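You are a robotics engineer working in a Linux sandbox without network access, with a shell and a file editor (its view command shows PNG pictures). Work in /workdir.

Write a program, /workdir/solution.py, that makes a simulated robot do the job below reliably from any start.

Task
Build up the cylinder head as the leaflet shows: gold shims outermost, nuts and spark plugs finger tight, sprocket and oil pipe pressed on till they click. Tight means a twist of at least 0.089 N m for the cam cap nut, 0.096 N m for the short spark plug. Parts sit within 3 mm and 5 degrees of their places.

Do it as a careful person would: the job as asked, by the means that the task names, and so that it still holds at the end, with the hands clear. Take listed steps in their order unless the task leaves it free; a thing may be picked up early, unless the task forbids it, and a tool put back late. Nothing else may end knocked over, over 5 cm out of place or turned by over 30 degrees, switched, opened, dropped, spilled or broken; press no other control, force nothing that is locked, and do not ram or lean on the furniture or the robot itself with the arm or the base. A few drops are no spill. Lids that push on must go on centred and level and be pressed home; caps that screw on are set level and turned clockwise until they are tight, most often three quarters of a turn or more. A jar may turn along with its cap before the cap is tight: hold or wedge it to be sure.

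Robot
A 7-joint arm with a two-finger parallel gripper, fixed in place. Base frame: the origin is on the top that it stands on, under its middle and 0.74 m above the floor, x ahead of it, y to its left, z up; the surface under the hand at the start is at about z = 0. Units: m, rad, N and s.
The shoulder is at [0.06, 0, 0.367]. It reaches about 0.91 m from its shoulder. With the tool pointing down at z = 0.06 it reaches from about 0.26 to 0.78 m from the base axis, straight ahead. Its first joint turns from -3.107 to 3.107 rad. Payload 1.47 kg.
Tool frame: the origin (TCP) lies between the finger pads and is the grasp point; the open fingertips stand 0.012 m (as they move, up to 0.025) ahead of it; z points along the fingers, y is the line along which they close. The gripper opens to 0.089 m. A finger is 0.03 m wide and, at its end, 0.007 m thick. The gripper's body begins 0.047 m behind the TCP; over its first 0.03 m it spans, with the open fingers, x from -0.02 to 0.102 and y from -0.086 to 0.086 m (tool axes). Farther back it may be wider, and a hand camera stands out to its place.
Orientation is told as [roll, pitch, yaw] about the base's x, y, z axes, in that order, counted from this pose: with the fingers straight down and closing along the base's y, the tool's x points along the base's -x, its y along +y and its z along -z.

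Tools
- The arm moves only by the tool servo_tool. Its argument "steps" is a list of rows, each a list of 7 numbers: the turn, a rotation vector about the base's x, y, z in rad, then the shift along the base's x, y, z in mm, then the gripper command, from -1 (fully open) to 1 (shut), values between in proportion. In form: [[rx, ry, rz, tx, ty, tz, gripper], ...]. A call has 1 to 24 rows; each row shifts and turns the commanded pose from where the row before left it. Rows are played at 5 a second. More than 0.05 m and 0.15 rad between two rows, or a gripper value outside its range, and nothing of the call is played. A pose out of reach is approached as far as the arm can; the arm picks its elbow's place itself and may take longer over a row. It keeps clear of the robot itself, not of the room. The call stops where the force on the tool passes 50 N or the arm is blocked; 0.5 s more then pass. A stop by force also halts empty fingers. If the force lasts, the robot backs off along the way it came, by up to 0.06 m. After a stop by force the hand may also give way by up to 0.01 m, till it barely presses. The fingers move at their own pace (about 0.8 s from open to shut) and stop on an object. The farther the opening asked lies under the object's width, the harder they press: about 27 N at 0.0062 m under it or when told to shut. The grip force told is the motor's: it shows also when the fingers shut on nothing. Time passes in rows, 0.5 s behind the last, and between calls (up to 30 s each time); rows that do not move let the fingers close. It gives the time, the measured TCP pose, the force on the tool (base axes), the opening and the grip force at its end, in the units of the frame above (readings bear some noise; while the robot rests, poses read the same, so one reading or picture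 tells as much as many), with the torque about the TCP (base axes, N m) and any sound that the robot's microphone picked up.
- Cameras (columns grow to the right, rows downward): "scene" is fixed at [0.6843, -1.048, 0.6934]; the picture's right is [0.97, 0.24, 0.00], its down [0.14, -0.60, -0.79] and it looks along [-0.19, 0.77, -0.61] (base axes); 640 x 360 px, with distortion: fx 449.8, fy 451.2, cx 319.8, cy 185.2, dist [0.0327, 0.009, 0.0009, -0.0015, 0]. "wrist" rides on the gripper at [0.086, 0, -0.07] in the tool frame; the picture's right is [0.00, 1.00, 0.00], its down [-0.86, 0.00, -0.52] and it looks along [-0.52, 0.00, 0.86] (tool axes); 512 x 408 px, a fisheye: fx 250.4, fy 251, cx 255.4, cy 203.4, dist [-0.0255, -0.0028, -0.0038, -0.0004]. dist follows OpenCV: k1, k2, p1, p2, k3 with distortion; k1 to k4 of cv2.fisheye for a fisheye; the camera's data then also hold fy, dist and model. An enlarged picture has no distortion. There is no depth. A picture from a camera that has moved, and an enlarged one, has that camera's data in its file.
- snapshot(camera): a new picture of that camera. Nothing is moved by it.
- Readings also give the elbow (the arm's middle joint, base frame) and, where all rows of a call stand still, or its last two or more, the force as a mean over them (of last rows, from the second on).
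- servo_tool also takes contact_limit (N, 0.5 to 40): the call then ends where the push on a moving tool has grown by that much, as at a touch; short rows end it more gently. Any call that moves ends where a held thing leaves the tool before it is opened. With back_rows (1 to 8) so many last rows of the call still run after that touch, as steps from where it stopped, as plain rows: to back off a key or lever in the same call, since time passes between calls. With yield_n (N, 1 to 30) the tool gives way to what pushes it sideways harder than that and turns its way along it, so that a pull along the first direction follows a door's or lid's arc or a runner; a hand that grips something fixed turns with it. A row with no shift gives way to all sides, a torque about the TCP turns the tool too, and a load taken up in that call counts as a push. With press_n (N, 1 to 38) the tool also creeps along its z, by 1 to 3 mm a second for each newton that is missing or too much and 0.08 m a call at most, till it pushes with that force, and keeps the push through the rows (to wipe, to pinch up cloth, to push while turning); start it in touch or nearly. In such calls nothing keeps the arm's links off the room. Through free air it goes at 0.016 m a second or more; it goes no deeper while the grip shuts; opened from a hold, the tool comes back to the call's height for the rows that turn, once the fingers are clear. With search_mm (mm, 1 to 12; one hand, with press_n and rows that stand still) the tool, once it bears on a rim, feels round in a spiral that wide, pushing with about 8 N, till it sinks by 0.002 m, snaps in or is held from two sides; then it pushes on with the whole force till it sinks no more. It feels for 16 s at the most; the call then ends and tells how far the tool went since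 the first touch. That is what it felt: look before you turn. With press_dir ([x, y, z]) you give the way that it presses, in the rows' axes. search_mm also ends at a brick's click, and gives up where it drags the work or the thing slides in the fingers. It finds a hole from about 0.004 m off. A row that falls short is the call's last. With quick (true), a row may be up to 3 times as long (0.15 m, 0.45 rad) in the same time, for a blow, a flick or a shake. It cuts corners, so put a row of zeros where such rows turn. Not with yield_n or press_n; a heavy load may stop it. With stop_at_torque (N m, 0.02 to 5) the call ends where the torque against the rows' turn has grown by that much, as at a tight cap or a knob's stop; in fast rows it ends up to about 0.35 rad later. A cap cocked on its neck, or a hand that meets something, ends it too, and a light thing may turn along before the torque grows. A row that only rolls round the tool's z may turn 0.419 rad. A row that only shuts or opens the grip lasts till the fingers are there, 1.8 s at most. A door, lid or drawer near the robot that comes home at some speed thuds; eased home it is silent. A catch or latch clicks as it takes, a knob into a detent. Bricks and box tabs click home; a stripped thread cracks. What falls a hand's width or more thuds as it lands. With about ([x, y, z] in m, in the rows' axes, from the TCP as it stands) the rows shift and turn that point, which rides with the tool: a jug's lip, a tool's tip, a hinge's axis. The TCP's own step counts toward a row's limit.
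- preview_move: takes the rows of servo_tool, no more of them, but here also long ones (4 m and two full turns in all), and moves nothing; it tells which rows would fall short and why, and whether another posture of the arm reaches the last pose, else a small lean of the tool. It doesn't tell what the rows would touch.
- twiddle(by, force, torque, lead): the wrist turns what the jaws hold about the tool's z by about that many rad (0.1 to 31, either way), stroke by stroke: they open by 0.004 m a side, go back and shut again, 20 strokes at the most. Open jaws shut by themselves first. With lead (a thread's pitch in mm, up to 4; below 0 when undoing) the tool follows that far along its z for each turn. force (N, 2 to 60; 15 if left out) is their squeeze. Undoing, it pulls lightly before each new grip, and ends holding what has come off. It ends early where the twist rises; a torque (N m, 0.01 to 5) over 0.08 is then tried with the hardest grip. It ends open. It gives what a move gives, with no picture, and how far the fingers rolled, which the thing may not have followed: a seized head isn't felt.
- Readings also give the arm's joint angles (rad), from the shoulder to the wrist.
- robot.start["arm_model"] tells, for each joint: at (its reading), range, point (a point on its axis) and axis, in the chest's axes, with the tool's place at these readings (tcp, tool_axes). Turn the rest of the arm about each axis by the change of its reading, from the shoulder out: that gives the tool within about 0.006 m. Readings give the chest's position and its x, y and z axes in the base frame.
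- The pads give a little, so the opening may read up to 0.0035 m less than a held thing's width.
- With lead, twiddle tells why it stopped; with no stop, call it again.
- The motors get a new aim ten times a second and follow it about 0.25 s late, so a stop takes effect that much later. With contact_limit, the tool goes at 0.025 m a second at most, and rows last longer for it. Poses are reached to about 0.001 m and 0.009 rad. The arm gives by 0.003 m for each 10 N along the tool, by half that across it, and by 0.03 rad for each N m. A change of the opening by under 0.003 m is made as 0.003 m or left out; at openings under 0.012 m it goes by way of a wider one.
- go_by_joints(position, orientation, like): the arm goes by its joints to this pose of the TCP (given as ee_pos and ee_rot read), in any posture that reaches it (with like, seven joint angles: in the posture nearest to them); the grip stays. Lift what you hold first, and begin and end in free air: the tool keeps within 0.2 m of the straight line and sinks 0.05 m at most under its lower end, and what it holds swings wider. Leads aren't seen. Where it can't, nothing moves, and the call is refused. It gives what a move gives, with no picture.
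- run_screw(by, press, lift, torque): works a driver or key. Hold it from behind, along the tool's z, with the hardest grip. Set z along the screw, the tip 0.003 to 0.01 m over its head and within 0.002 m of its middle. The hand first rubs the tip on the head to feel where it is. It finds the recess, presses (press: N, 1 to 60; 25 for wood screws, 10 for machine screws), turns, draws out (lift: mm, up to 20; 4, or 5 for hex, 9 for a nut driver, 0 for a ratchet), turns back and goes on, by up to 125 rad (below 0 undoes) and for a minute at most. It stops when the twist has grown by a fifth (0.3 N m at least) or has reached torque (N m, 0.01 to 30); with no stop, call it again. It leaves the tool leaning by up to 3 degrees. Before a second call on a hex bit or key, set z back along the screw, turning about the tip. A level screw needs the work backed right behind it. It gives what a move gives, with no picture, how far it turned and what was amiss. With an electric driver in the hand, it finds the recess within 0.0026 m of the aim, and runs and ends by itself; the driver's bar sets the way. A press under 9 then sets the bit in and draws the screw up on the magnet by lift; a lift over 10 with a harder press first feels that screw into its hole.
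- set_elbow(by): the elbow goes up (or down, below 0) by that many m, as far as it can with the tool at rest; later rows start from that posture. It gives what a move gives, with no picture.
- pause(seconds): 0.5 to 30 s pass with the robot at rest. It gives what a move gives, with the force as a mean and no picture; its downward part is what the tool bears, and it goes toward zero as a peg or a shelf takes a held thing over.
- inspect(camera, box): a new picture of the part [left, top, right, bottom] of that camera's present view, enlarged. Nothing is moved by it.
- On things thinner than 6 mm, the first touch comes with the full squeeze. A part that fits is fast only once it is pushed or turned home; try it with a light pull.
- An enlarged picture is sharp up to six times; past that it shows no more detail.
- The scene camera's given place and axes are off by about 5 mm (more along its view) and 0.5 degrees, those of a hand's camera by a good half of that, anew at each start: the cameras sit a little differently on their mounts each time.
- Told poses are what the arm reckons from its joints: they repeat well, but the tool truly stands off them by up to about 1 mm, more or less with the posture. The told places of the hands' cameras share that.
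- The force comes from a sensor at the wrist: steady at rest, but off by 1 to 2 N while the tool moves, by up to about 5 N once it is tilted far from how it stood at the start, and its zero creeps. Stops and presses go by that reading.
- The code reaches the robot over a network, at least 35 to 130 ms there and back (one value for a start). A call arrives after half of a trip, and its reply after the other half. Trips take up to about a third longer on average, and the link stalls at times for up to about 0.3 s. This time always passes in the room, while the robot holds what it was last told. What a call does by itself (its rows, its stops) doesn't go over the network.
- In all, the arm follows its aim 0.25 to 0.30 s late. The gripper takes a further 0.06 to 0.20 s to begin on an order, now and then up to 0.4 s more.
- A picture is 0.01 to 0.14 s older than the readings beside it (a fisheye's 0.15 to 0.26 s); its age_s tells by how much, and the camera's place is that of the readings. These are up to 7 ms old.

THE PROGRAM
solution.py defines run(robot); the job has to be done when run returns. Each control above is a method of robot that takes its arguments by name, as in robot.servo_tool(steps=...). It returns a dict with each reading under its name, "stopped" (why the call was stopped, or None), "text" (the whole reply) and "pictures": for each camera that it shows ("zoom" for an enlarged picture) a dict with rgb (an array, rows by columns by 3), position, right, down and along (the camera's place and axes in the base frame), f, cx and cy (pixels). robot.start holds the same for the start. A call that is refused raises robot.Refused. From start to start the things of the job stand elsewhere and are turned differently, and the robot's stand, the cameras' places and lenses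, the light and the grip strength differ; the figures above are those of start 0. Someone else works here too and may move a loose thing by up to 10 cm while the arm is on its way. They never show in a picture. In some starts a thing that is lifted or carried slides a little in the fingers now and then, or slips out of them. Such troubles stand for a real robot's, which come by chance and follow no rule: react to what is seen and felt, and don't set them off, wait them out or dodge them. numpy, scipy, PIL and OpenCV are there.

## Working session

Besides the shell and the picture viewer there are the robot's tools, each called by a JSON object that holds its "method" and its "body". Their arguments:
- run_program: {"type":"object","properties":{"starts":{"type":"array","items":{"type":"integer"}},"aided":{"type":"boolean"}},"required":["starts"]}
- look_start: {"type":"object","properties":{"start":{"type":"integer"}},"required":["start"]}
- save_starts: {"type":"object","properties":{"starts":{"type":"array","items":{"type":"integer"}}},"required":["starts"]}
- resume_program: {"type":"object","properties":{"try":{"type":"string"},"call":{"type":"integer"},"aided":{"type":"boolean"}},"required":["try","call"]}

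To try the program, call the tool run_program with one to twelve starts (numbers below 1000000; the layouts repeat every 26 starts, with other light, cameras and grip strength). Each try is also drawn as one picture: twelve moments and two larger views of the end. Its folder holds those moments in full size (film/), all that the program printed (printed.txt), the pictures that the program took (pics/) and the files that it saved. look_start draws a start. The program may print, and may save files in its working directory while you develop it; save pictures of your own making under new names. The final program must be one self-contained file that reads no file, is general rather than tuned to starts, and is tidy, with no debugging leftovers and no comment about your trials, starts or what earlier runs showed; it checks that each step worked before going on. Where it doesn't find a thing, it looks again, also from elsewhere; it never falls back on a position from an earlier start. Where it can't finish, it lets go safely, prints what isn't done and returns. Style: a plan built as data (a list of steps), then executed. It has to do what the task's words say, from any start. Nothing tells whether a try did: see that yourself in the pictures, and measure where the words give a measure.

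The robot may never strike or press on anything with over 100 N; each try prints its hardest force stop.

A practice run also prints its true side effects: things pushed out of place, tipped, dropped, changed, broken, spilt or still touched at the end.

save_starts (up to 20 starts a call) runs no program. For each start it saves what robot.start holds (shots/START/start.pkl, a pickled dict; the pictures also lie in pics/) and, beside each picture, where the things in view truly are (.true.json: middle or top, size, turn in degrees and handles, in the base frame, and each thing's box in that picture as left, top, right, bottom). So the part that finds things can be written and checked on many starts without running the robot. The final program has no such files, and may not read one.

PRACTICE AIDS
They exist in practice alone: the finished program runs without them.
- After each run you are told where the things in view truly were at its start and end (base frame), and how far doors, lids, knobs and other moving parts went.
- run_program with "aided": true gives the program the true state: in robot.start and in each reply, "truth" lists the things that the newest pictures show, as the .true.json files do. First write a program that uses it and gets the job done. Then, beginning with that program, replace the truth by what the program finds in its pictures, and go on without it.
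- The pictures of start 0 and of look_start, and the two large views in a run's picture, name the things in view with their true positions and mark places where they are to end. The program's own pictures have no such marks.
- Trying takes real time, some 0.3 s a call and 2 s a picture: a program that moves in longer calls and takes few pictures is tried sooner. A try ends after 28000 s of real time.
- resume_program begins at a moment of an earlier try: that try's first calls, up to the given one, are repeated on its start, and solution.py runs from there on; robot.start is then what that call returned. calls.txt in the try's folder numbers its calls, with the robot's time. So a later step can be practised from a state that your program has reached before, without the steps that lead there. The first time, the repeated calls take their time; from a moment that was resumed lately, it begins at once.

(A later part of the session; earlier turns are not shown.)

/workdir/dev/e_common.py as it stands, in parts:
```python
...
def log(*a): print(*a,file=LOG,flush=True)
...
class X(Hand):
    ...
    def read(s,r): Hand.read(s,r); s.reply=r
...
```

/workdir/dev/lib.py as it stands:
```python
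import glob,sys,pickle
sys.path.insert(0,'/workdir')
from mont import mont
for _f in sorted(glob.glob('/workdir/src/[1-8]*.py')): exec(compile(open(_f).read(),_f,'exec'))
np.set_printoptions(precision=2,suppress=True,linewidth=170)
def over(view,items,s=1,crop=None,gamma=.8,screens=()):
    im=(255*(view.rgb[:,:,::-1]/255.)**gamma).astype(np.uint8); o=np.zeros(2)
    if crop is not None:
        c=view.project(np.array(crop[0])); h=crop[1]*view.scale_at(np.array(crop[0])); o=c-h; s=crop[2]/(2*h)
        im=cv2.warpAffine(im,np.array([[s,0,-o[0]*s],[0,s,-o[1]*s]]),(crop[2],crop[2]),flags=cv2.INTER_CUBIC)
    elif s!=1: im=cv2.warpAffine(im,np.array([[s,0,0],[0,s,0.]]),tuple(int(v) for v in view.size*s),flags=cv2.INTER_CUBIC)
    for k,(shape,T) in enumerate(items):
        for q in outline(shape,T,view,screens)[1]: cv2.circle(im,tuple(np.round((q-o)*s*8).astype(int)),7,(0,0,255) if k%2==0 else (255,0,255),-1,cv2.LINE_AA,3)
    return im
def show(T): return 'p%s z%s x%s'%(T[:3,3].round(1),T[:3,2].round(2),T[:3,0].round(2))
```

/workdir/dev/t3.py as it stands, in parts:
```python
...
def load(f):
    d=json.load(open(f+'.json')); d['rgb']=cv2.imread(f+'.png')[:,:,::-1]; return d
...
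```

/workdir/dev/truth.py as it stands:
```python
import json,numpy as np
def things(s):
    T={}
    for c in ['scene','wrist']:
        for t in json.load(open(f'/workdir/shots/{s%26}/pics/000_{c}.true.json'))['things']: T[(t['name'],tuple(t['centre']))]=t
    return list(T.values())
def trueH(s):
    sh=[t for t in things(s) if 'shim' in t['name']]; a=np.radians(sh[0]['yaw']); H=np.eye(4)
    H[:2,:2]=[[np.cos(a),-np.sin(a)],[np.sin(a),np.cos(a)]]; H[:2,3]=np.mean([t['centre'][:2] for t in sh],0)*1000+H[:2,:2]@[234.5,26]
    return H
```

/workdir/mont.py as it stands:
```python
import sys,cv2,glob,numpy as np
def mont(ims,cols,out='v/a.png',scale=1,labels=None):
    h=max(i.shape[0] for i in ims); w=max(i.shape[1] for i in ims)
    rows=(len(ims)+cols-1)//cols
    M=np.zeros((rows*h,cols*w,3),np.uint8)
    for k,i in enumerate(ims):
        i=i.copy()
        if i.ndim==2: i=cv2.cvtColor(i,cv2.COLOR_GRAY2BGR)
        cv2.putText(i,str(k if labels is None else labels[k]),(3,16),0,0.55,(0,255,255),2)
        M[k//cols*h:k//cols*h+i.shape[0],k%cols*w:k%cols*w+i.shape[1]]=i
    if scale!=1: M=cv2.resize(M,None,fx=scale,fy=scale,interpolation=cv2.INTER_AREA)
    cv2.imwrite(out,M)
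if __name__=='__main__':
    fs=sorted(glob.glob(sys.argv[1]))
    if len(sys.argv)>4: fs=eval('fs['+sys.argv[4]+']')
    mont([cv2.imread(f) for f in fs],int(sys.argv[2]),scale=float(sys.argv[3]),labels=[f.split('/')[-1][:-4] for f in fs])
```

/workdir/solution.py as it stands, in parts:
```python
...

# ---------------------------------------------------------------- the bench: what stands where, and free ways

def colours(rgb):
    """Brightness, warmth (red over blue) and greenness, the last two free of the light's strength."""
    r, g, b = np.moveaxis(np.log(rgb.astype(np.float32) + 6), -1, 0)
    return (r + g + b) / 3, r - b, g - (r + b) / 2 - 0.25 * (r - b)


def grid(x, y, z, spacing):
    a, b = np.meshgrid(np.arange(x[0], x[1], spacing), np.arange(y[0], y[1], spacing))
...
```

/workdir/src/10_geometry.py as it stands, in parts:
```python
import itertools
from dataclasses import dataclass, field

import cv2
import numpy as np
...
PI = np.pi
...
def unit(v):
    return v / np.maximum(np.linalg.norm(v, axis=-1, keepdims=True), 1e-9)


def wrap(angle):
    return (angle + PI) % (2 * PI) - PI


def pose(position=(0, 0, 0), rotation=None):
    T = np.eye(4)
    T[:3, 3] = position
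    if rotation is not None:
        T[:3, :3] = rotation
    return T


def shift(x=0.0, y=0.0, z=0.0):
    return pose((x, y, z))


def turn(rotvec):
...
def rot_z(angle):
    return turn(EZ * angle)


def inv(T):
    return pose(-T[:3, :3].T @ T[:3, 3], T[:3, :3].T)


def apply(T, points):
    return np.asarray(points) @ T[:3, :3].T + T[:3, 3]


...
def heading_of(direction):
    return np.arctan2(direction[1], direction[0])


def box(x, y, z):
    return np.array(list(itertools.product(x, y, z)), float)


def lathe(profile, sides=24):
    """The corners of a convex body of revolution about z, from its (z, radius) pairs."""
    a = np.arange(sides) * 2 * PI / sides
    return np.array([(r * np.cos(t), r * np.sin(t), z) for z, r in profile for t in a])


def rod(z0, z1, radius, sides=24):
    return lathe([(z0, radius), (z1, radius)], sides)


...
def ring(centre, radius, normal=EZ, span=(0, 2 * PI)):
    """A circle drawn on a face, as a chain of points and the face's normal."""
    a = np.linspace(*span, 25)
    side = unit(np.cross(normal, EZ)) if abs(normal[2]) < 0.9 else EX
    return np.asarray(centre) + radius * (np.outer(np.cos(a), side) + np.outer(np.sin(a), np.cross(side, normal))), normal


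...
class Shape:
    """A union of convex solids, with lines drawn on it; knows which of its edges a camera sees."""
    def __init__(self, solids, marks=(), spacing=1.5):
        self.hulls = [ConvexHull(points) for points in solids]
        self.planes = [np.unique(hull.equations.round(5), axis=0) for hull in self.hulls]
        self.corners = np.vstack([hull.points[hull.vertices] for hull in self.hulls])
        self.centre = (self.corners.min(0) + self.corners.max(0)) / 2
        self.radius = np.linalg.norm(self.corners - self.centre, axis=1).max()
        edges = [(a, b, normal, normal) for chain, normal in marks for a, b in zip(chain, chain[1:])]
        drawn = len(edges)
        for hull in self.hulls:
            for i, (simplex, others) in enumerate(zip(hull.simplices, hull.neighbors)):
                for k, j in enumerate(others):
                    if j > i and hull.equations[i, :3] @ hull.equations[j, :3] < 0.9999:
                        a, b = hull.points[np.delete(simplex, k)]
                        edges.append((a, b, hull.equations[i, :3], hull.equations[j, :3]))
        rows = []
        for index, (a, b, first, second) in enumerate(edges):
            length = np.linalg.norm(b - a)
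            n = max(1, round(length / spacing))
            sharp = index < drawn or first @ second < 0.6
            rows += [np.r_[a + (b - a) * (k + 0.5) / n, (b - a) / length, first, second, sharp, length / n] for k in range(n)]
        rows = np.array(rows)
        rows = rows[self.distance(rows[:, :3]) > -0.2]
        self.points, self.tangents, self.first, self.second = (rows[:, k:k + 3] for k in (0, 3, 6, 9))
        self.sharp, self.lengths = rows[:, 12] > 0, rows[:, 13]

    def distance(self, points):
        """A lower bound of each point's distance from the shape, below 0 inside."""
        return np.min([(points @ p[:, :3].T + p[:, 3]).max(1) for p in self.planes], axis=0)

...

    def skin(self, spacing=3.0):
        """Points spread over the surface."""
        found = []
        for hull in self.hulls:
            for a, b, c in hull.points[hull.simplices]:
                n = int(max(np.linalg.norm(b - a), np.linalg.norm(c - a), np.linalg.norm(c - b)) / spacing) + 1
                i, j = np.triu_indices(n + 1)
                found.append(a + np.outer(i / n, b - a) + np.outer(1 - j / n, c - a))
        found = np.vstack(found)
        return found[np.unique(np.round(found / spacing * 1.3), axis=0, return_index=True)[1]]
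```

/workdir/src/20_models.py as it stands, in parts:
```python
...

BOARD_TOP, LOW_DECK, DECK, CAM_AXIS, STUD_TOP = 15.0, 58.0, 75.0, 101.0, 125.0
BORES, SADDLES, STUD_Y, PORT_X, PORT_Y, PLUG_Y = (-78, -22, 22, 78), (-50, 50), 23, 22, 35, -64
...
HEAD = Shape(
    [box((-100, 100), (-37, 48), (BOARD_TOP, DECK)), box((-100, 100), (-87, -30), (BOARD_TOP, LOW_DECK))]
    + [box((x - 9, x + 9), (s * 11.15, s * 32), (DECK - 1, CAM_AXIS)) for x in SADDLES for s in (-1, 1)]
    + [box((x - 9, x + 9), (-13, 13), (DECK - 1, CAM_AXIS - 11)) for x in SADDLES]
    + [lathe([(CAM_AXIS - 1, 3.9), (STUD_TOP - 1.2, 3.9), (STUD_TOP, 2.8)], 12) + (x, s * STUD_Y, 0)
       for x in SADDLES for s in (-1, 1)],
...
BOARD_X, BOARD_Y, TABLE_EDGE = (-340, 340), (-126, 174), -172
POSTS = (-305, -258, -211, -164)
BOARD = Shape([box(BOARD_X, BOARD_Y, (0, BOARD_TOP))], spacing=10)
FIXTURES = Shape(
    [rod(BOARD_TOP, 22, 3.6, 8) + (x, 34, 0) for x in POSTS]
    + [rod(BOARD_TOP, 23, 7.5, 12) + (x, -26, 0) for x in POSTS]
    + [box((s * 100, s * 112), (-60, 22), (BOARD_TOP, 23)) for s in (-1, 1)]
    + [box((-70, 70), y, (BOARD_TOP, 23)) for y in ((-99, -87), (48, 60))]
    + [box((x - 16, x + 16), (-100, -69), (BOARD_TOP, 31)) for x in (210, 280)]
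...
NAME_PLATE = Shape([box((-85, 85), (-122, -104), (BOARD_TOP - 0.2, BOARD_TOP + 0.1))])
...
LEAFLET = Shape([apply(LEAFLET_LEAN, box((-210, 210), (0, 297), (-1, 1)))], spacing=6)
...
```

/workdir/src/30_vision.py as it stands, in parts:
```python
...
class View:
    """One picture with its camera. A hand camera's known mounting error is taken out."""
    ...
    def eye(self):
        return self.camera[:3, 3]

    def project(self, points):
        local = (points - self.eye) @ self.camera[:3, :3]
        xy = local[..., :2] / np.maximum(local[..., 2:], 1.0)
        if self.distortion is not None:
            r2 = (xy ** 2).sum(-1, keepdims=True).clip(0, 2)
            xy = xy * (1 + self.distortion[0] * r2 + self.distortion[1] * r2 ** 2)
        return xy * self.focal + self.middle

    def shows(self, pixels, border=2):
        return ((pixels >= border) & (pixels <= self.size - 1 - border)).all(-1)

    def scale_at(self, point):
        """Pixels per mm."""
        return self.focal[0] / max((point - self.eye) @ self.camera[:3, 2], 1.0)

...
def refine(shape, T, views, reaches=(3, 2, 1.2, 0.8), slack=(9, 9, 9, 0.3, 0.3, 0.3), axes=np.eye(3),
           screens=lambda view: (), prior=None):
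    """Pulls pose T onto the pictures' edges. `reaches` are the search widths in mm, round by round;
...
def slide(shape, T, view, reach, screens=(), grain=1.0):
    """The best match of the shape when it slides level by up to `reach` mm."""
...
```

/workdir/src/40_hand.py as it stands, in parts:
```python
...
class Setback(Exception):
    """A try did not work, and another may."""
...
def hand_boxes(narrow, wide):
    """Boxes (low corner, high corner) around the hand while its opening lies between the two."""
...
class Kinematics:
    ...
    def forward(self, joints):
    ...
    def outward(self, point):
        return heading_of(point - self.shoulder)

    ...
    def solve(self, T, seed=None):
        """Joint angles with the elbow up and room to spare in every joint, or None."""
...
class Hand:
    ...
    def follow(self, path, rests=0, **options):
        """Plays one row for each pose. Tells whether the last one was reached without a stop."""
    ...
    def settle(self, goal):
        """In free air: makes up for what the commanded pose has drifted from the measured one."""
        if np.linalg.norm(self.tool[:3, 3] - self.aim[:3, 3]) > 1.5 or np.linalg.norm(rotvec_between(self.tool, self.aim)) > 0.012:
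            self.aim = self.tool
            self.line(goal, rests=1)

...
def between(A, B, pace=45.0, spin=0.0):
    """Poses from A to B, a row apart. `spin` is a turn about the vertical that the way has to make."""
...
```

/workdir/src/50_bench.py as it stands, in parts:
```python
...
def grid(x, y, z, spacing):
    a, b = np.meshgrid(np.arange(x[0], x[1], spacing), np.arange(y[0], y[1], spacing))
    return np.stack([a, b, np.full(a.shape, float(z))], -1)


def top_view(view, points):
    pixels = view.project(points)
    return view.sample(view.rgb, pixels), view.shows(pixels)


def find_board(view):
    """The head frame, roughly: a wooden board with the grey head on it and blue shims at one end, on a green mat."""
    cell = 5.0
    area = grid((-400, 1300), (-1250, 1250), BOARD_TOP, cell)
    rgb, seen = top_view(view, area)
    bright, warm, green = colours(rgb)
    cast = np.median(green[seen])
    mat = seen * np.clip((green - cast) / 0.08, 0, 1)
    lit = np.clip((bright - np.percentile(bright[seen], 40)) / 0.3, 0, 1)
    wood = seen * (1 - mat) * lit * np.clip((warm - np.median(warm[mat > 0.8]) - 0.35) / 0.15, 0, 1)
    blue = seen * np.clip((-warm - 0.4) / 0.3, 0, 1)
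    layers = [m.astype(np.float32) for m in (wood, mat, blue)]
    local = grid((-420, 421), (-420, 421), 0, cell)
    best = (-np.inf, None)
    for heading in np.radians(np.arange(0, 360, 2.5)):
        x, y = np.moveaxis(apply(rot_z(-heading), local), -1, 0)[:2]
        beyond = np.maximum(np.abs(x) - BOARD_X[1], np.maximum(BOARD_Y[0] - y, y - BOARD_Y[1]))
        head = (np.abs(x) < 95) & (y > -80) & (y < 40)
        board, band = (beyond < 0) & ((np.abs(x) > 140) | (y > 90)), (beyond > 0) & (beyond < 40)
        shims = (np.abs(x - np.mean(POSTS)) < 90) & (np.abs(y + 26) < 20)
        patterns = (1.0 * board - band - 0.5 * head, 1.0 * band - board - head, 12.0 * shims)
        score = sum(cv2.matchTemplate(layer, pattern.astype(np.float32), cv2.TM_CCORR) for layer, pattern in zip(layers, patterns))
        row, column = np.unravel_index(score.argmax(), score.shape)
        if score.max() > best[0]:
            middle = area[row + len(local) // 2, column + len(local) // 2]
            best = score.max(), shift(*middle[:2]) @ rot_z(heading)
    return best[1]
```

View /workdir/v/a.png

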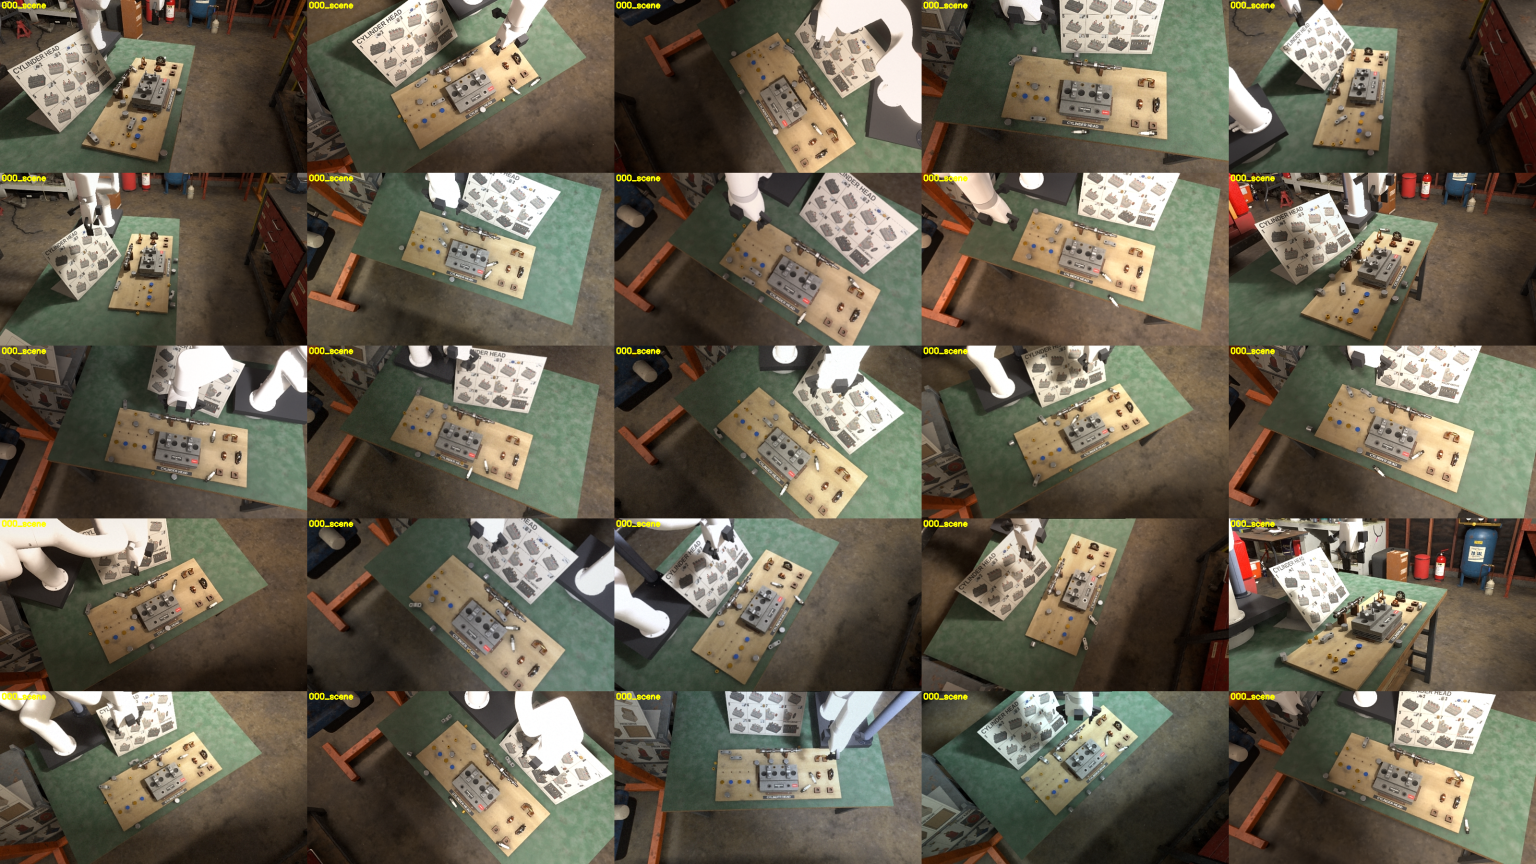

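```bash
cd /workdir && python3 - <<'E'
s=open('src/50_bench.py').read()
i=s.index('def find_board')
s=s[:i]+'''def board_guesses(view):
    """Likely head frames, the best first: the board has green mat along all four sides and blue shims at one end."""
    cell = 6.0
    area = grid((-1250, 1250), (-1250, 1250), BOARD_TOP, cell)
    rgb, seen = top_view(view, area)
    r, g, b = np.moveaxis(np.log(rgb.astype(np.float32) + 6), -1, 0)
    greenest = np.percentile(np.diff(np.log(cv2.blur(view.rgb, (5, 5))[..., :2] + 6.0)), 92)
    mat = seen * np.clip((g - r - greenest + 0.12) / 0.08, 0, 1).astype(np.float32)
    wood = seen * np.clip((r - g + greenest - 0.14) / 0.08, 0, 1).astype(np.float32)
    blue = seen * np.clip((b - r - 0.3) / 0.3, 0, 1).astype(np.float32)
    middle = (np.array(mat.shape) - 1) / 2
    (x0, x1), (y0, y1) = BOARD_X, BOARD_Y
    sides = [((x, x + 330), (y + s * 8, y + s * 36), (x, x + 330), (y - s * 8, y - s * 36)) for x in (x0, 10) for y, s in ((y0, -1), (y1, 1))]
    sides += [((x + s * 8, x + s * 36), BOARD_Y, (x - s * 8, x - s * 36), BOARD_Y) for x, s in ((x0, -1), (x1, 1))]
    guesses = []
    for degrees in range(0, 360, 2):
        warp = cv2.getRotationMatrix2D(tuple(middle), degrees, 1)
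        mats, woods, blues = (cv2.warpAffine(layer, warp, layer.shape) for layer in (mat, wood, blue))

        def mean(layer, x, y):
            size = tuple(max(1, round(abs(span[1] - span[0]) / cell)) for span in (x, y))
            return np.roll(cv2.blur(layer, size), (-round(np.mean(y) / cell), -round(np.mean(x) / cell)), (0, 1))

        score = sum(mean(mats, xo, yo) * (mean(woods, xi, yi) - mean(mats, xi, yi)) for xo, yo, xi, yi in sides)
        score += np.minimum(12 * mean(blues, (POSTS[1] - 20, POSTS[3] + 20), (-46, -6)), 1) - mean(woods, (-90, 90), (-75, 35))
        row, column = np.unravel_index(score.argmax(), score.shape)
        place = area[0, 0, :2] + cell * np.array([column, row])
        guesses.append((score.max(), rot_z(np.radians(degrees)) @ shift(*place)))
    scores = np.array([score for score, _ in guesses])
    peaks = [k for k in np.argsort(-scores) if scores[k] >= np.roll(scores, 8 - k)[:17].max()]
    return [guesses[k][1] for k in peaks[:3]]
'''
open('src/50_bench.py','w').write(s)
E
cd dev; cat > t5.py <<'E'
from lib import *
from truth import *
import time
for s in range(26):
    if s==2: continue
    st=pickle.load(open(f'/workdir/shots/{s}/start.pkl','rb')); t=time.time(); v=View(st['pictures']['scene'])
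    H=board_guesses(v)[0]; E=inv(trueH(s))@H
    print(s,E[:2,3].round(0),np.degrees(heading_of(E[:,0])).round(1),v.eye.round(0),'tool',(np.array(st['ee_pos'])*1000).round(0),'H',trueH(s)[:2,3].round(0))
print(time.time()-t)
E
python3 t5.py
```

```text
0 [  4. -11.] -0.0 [  684. -1048.   693.] tool [457. -74. 328.] H [ 459. -270.]
1 [-8.  1.] -0.0 [ 678. -455. 1015.] tool [ 450. -109.  302.] H [ 459. -270.]
3 [-2. -5.] -0.0 [ 579. -599. 1032.] tool [ 285. -282.  379.] H [ 459. -270.]
4 [10. 15.] -0.0 [ 931. -435.  531.] tool [440. 302. 288.] H [509. 330.]
5 [-4.  9.] -0.0 [ 726.  170. 1038.] tool [295. 310. 352.] H [509. 380.]
6 [-2. -9.] -0.0 [ 555.  404. 1089.] tool [181. 428. 287.] H [359. 330.]
7 [-22.   3.] 0.0 [ 447.  674. 1005.] tool [167. 315. 282.] H [370. 359.]
8 [ 2. 12.] -1.0 [ 854.   83. 1007.] tool [453.  93. 337.] H [516. 134.]
9 [ 4. -7.] -0.0 [ 803.  415. 1023.] tool [454. -91. 360.] H [409. 330.]
10 [ 0. -4.] 1.0 [ 559.  334. 1071.] tool [456. -79. 337.] H [516. 134.]
11 [4. 1.] -0.0 [797. 331. 971.] tool [386. 135. 385.] H [459. 330.]
12 [2. 7.] -1.0 [ 198. -686.  866.] tool [423. 191. 365.] H [558. -91.]
13 [-6. -1.] -0.0 [  539. -1395.   947.] tool [ 142. -432.  334.] H [ 409. -320.]
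14 [-14. -15.] -0.0 [ 734.  350. 1048.] tool [419. 197. 350.] H [509. 330.]
15 [-12.  -7.] -0.0 [ 688.  458. 1047.] tool [412. 202. 369.] H [409. 430.]
16 [ 2. -3.] -0.0 [ 710.  457. 1043.] tool [433.  74. 330.] H [359. 380.]
17 [-4. -3.] -0.0 [  694. -1073.   670.] tool [ 357. -318.  329.] H [ 359. -370.]
18 [  2. -15.] -0.0 [ 740. -419. 1044.] tool [ 310. -400.  306.] H [ 359. -370.]
19 [-16.   5.] -0.0 [ 780.  516. 1025.] tool [224. 291. 353.] H [409. 380.]
20 [-11.  -1.] -1.0 [ 818. -118. 1001.] tool [453.  96. 384.] H [558. -21.]
21 [-0.  1.] -0.0 [ 781.   48. 1010.] tool [293. 412. 299.] H [459. 280.]
22 [ 2. -3.] -0.0 [ 856.  477. 1002.] tool [435. 245. 366.] H [509. 380.]
23 [-13.  -2.] -1.0 [ 642. -289. 1011.] tool [488.  87. 330.] H [593.  15.]
24 [-4. -3.] -0.0 [ 720. -148. 1031.] tool [ 345. -388.  339.] H [ 509. -220.]
25 [-8. -7.] -0.0 [645.  12. 992.] tool [232. 362. 355.] H [409. 330.]
2.261593818664551
```

```bash
cd /workdir/dev && cat > t8.py <<'E'
from lib import *
from truth import *
import time
ims=[]
for s in range(26):
    if s==2: continue
    st=pickle.load(open(f'/workdir/shots/{s}/start.pkl','rb')); t=time.time(); v=View(st['pictures']['scene']); H=trueH(s)
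    fits=[slide(LEAFLET,H@shift(u,260)@rot_z(np.radians(a)),v,130,grain=4) for u in (-240,-80,80,240) for a in range(-30,31,3)]
    fits=sorted(fits,key=lambda f:-f.match*f.length)[:4]
    f=max((refine(LEAFLET,f.pose,[v],(20,12,8),slack=(50,50,5,.01,.01,.2)) for f in fits),key=lambda f:f.match*f.length)
    E=inv(H)@f.pose
    print(s,round(f.match,2),round(f.length),E[:3,3].round(0),np.degrees(heading_of(E[:,0])).round(1),'base',inv(H)[:2,3].round(0))
    ims.append(over(v,[(LEAFLET,f.pose)]))
print(time.time()-t); mont(ims,5,'../v/a.png',scale=.48)
m=st['arm_model']; print(np.array(m['range']).T); k=Kinematics(st); print(k.forward(np.array([0,0,0,PI/2,0,PI/2,0]))[1].round(0))
E
python3 t8.py
```

```text
0 0.51 1735 [-72. 245.   8.] -11.4 base [270. 459.]
1 0.46 1718 [-203.  228.    7.] 10.8 base [270. 459.]
3 0.56 1858 [-118.  267.  -12.] -15.6 base [270. 459.]
4 0.5 2157 [115. 273.   2.] -2.1 base [-330.  509.]
5 0.64 1688 [ 55. 276.   3.] -3.9 base [-380.  509.]
6 0.32 1862 [  6. 306.  -4.] -22.7 base [-330.  359.]
7 0.7 883 [-90. 282.   3.] -3.7 base [370. 359.]
8 0.61 1551 [-111.  249.  -11.] 3.0 base [270. 459.]
9 0.73 1010 [103. 248.   2.] 13.9 base [-330.  409.]
10 0.29 2065 [-87. 166.  -1.] -3.3 base [270. 459.]
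11 0.66 1117 [181. 260.   0.] 6.4 base [-330.  459.]
12 0.51 2157 [217. 179.   6.] -11.6 base [-330.  459.]
13 0.53 1735 [-95. 273.   3.] -20.1 base [320. 409.]
14 0.43 1281 [ 59. 224.  -0.] -12.0 base [-330.  509.]
15 0.66 1629 [ 31. 236.  -1.] -14.5 base [-430.  409.]
16 0.45 1490 [119. 182.  -1.] 5.6 base [-380.  359.]
17 0.37 2157 [115. 245.   3.] -19.9 base [370. 359.]
18 0.33 1858 [127. 169.   2.] 1.0 base [370. 359.]
19 0.77 1766 [ 61. 262.   1.] 11.3 base [-380.  409.]
20 0.43 1778 [ 14. 241.   2.] -1.3 base [-380.  409.]
21 0.85 1460 [ 75. 250.  -1.] -2.6 base [-280.  459.]
22 0.72 871 [ 31. 265.   1.] 7.5 base [-380.  509.]
23 0.48 1317 [  2. 254.  -3.] -6.9 base [-430.  409.]
24 0.6 1359 [-110.  248.   -9.] -3.2 base [220. 509.]
25 0.59 2071 [ 31. 183.   1.] -1.5 base [-330.  409.]
0.20893383026123047
[[-3.05 -2.02 -3.05 -0.05 -3.05 -1.66 -3.05]
 [ 3.05  2.06  3.05  3.16  3.05  3.11  3.05]]
[[ 60.   0. 367.]
 [ 60.   0. 367.]
 [ 60.   0. 660.]
 [113.   0. 660.]
 [455.   0. 738.]
 [455.   0. 738.]
 [531.   0. 641.]]
```

View /workdir/v/a.png

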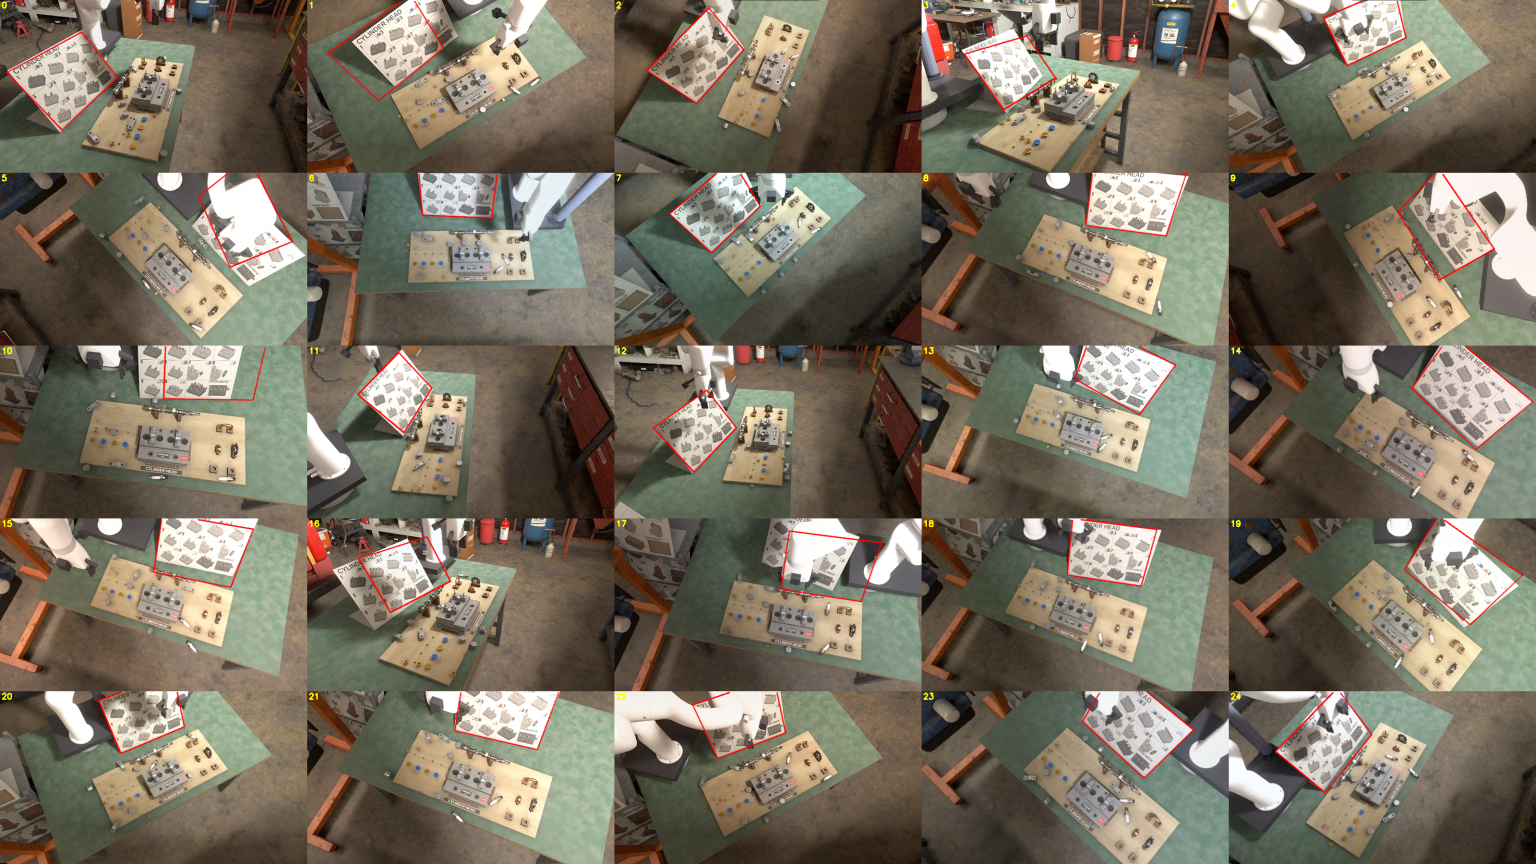

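```bash
cd /workdir && python3 - <<'E'
s=open('src/20_models.py').read()
s=s.replace("15.0, 58.0, 75.0, 101.0, 125.0","15.0, 58.0, 75.0, 103.0, 127.0")
open('src/20_models.py','w').write(s)
E
cd dev; cat > t9.py <<'E'
from lib import *
# which saddle/stud/deck heights fit the earlier head pictures best
L=pickle.load(open('../runs/008_start1/log.pkl','rb'))+pickle.load(open('../runs/005_start1/log.pkl','rb'))
H=shift(458.6,-270.2)@rot_z(PI/2); M=shift(1.2,-1.6,0.5)@turn(np.array([1.3,-1.05,-3.2])/1000)
V=[View(p,M) for p in L]
V=[v for v in V if v.shows(v.project(apply(H,(0,0,90))),60) and v.scale_at(apply(H,(0,0,90)))>1.5]
print(len(V))
parts={'deck':Shape([box((-100,100),(-37,48),(74.9,75))],[ring((x,0,75),14) for x in BORES]+[ring((s*22,35,75),r) for s in(-1,1) for r in (4.22,7.27)]),
 'low':Shape([box((-100,100),(-87,-37),(57.9,58))],[ring((x,-64,58),r) for x in SADDLES for r in (7.09,12.26)]),
 'saddle':Shape([box((x-9,x+9),(s*11.15,s*32),(102.9,103)) for x in SADDLES for s in(-1,1)]),
 'studs':Shape([lathe([(115,3.9),(125.8,3.9),(127,2.8)],12)+(x,s*23,0) for x in SADDLES for s in(-1,1)],spacing=.7),
 'board':Shape([box(BOARD_X,BOARD_Y,(14.9,15))]),'plate':NAME_PLATE}
for k,sh in parts.items():
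    for dz in (0,-2,2):
        f=refine(sh,H@shift(z=dz),V,(2,1.5,1,.7,.5),slack=(5,5,5,.001,.001,.01)); print(k,dz,round(f.match,2),(inv(H)@f.pose)[:3,3])
E
python3 t9.py
```

```text
16
deck 0 0.64 [-0.24  0.05  0.24]
deck -2 0.64 [-0.24  0.05  0.24]
deck 2 0.64 [-0.24  0.05  0.24]
low 0 0.37 [-0.08 -0.41  0.34]
low -2 0.37 [-0.08 -0.4   0.33]
low 2 0.37 [-0.08 -0.41  0.35]
saddle 0 0.61 [-0.29  0.03 -1.59]
saddle -2 0.61 [-0.29  0.03 -1.59]
saddle 2 0.61 [-0.29  0.03 -1.59]
studs 0 0.51 [-0.19  0.14 -1.79]
studs -2 0.51 [-0.19  0.15 -1.81]
studs 2 0.37 [-0.04  0.3   0.69]
board 0 0.45 [-1.92 -1.08 -2.89]
board -2 0.46 [-2.07 -1.53 -3.01]
board 2 0.3 [8.97 1.27 1.42]
plate 0 0.25 [-0.02 -0.57 -0.7 ]
plate -2 0.2 [ 0.28  0.48 -0.02]
plate 2 0.24 [-1.02  0.67  4.17]
```

```bash
cd /workdir && sed -i 's/15.0, 58.0, 75.0, 103.0, 127.0/15.0, 60.0, 77.0, 103.0, 127.0/' src/20_models.py && python3 - <<'E'
s=open('src/50_bench.py').read()
s=s.replace('''def colours(rgb):
    """Brightness, warmth (red over blue) and greenness, the last two free of the light's strength."""
    r, g, b = np.moveaxis(np.log(rgb.astype(np.float32) + 6), -1, 0)
    return (r + g + b) / 3, r - b, g - (r + b) / 2 - 0.25 * (r - b)


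''','').replace("the bench: what stands where, and free ways","finding things")
open('src/45_find.py','w').write(s)
s=open('src/10_geometry.py').read()
s=s.replace("from dataclasses import dataclass, field\n","from dataclasses import dataclass\nfrom functools import cached_property\n")
s=s.replace('''    def skin(self, spacing=3.0):
        """Points spread over the surface."""
        found = []
''','''    @cached_property
    def skin(self):
        """Points spread over the surface."""
        found, spacing = [], 1.5 * self.spacing
''').replace('''        self.hulls = [ConvexHull(points) for points in solids]
''','''        self.spacing = spacing
        self.hulls = [ConvexHull(points) for points in solids]
''').replace('''        found = np.vstack(found)
        return found[np.unique(np.round(found / spacing * 1.3), axis=0, return_index=True)[1]]''','''        found = np.vstack(found)
        found = found[np.unique(np.round(found / spacing * 1.2), axis=0, return_index=True)[1]]
        return np.vstack([found[self.distance(found) > -0.5], self.points[self.sharp]])''')
s=s.replace('''def inv(T):
    return pose(-T[:3, :3].T @ T[:3, 3], T[:3, :3].T)''','''def inv(T):
    return np.linalg.inv(T)''')
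open('src/10_geometry.py','w').write(s)
E
cat > src/50_bench.py <<'E'


# ---------------------------------------------------------------- the bench: what stands where, and free ways

HAND_MARGINS = np.array([0, 0.3, 1, 2] * 2 + [2, 2, 2, 4, 2, 4, 6])
ARM_BASE = Shape([rod(0, 330, 75, 12) + (60, 0, 0)], spacing=12)


@dataclass(eq=False)
class Part:
    kind: "Kind"
    pose: np.ndarray
    fitted: bool = False

    @property
    def centre(self):
        return apply(self.pose, self.kind.shape.centre)


def twist_of(T, arm):
    """How far the last joint is from its middle, roughly."""
    return wrap(arm.outward(T[:3, 3]) - heading_of(T[:3, 1]) - PI / 2)


class Bench:
    """The kit as last seen, and the hand's ways through it."""

    def __init__(self, hand):
        self.hand, self.arm = hand, hand.arm
        self.head = np.eye(4)
        self.leaflet = None
        self.parts = []
        self.held, self.in_hand = None, None

    def move_head(self, head):
        for part in self.parts:
            if part.fitted:
                part.pose = head @ inv(self.head) @ part.pose
        self.head = head

    def bodies(self, without=()):
        found = [(HEAD, self.head), (FIXTURES, self.head)] + [(LEAFLET, self.leaflet)] * (self.leaflet is not None)
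        return found + [(part.kind.shape, part.pose) for part in self.parts if part is not self.held and part not in without]

    def obstacles(self, without=()):
        bodies = self.bodies(without) + [(ARM_BASE, np.eye(4))]
        return np.vstack([apply(T, shape.skin) for shape, T in bodies] + [apply(self.head, BOARD_RIM)])

    def height_over_ground(self, points):
        return np.minimum(BOARD.distance(apply(inv(self.head), points)), points[:, 2])

    def is_clear(self, tool, boxes, cloud, margin, ground=None):
        """Whether the boxes that ride on the tool keep their distance from the cloud, the board and the table."""
        margins = np.append(HAND_MARGINS, np.zeros(len(boxes)))[:len(boxes)]
        corners = np.where(box((0, 1), (0, 1), (0, 1))[None], boxes[:, 1:], boxes[:, :1]).reshape(-1, 3)
        if (self.height_over_ground(apply(tool, corners)) < np.repeat(margins, 8) + (margin if ground is None else ground)).any():
            return False
        return not touches(boxes, apply(inv(tool), cloud), margins + margin)

    def posture(self, tool, cloud, seed=None):
        """Joint angles for the pose with the forearm and wrist clear of the room, or None."""
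        joints = self.arm.solve(tool, seed)
        if joints is not None:
            points = self.arm.forward(joints)[1]
            links = np.vstack([np.linspace(points[3], points[4], 5)[2:], points[6]])
            high = cloud[(cloud[:, 2] > links[:, 2].min() - 70) & (np.hypot(cloud[:, 0] - 60, cloud[:, 1]) > 80)]
            if links[:, 2].min() > 80 and (np.linalg.norm(high[:, None] - links, axis=-1) > 70).all():
                return joints
        return None

    def hand_volume(self):
        opening = self.hand.opening
        boxes = hand_boxes(opening, opening)
        if self.held:
            corners = apply(self.in_hand, self.held.kind.shape.corners)
            boxes = np.vstack([boxes, [(corners.min(0), corners.max(0))]])
        return boxes

    def way(self, goal):
        """Up, across as low as is safe, and down to the goal: a pose for each row."""
        start, cloud, boxes = self.hand.aim, self.obstacles(), self.hand_volume()
        spin = wrap(self.arm.outward(goal[:3, 3]) - self.arm.outward(start[:3, 3])) - twist_of(goal, self.arm) + twist_of(start, self.arm)
        ends = start[2, 3], goal[2, 3]
        for floor in [min(ends)] + list(range(int(min(ends)) + 30, 420, 30)):
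            up, over = (shift(z=max(0, floor - T[2, 3])) @ T for T in (start, goal))
            across = [self.round_the_base(T) for T in between(up, over, 40, spin)[:-1]] + [over]
            if all(self.is_clear(T, boxes, cloud, 10) for T in across[:-1][::-1] + halves(up, across)[1:-1]) and \
                    all(self.is_clear(T, boxes, cloud, 3) for T in (up, over) if T[2, 3] > max(ends) or T is up and floor > ends[0]):
                rise = between(start, up) + [up] if floor > ends[0] else []
                return rise + across + ([over] + between(over, goal) if floor > ends[1] else [])
        raise Setback("no free way")

    def round_the_base(self, T):
        wrist = apply(T, (0, 0, -200))[:2] - self.arm.shoulder[:2]
        return shift(*(unit(wrist) * max(0, NEAREST_WRIST - np.linalg.norm(wrist)))) @ T

    def travel(self, goal):
        if not self.hand.follow(self.way(goal), rests=1, watch=bool(self.held)):
            raise Setback("stopped on the way")
        self.hand.settle(goal)
E
echo
```

```text
(no output)
```

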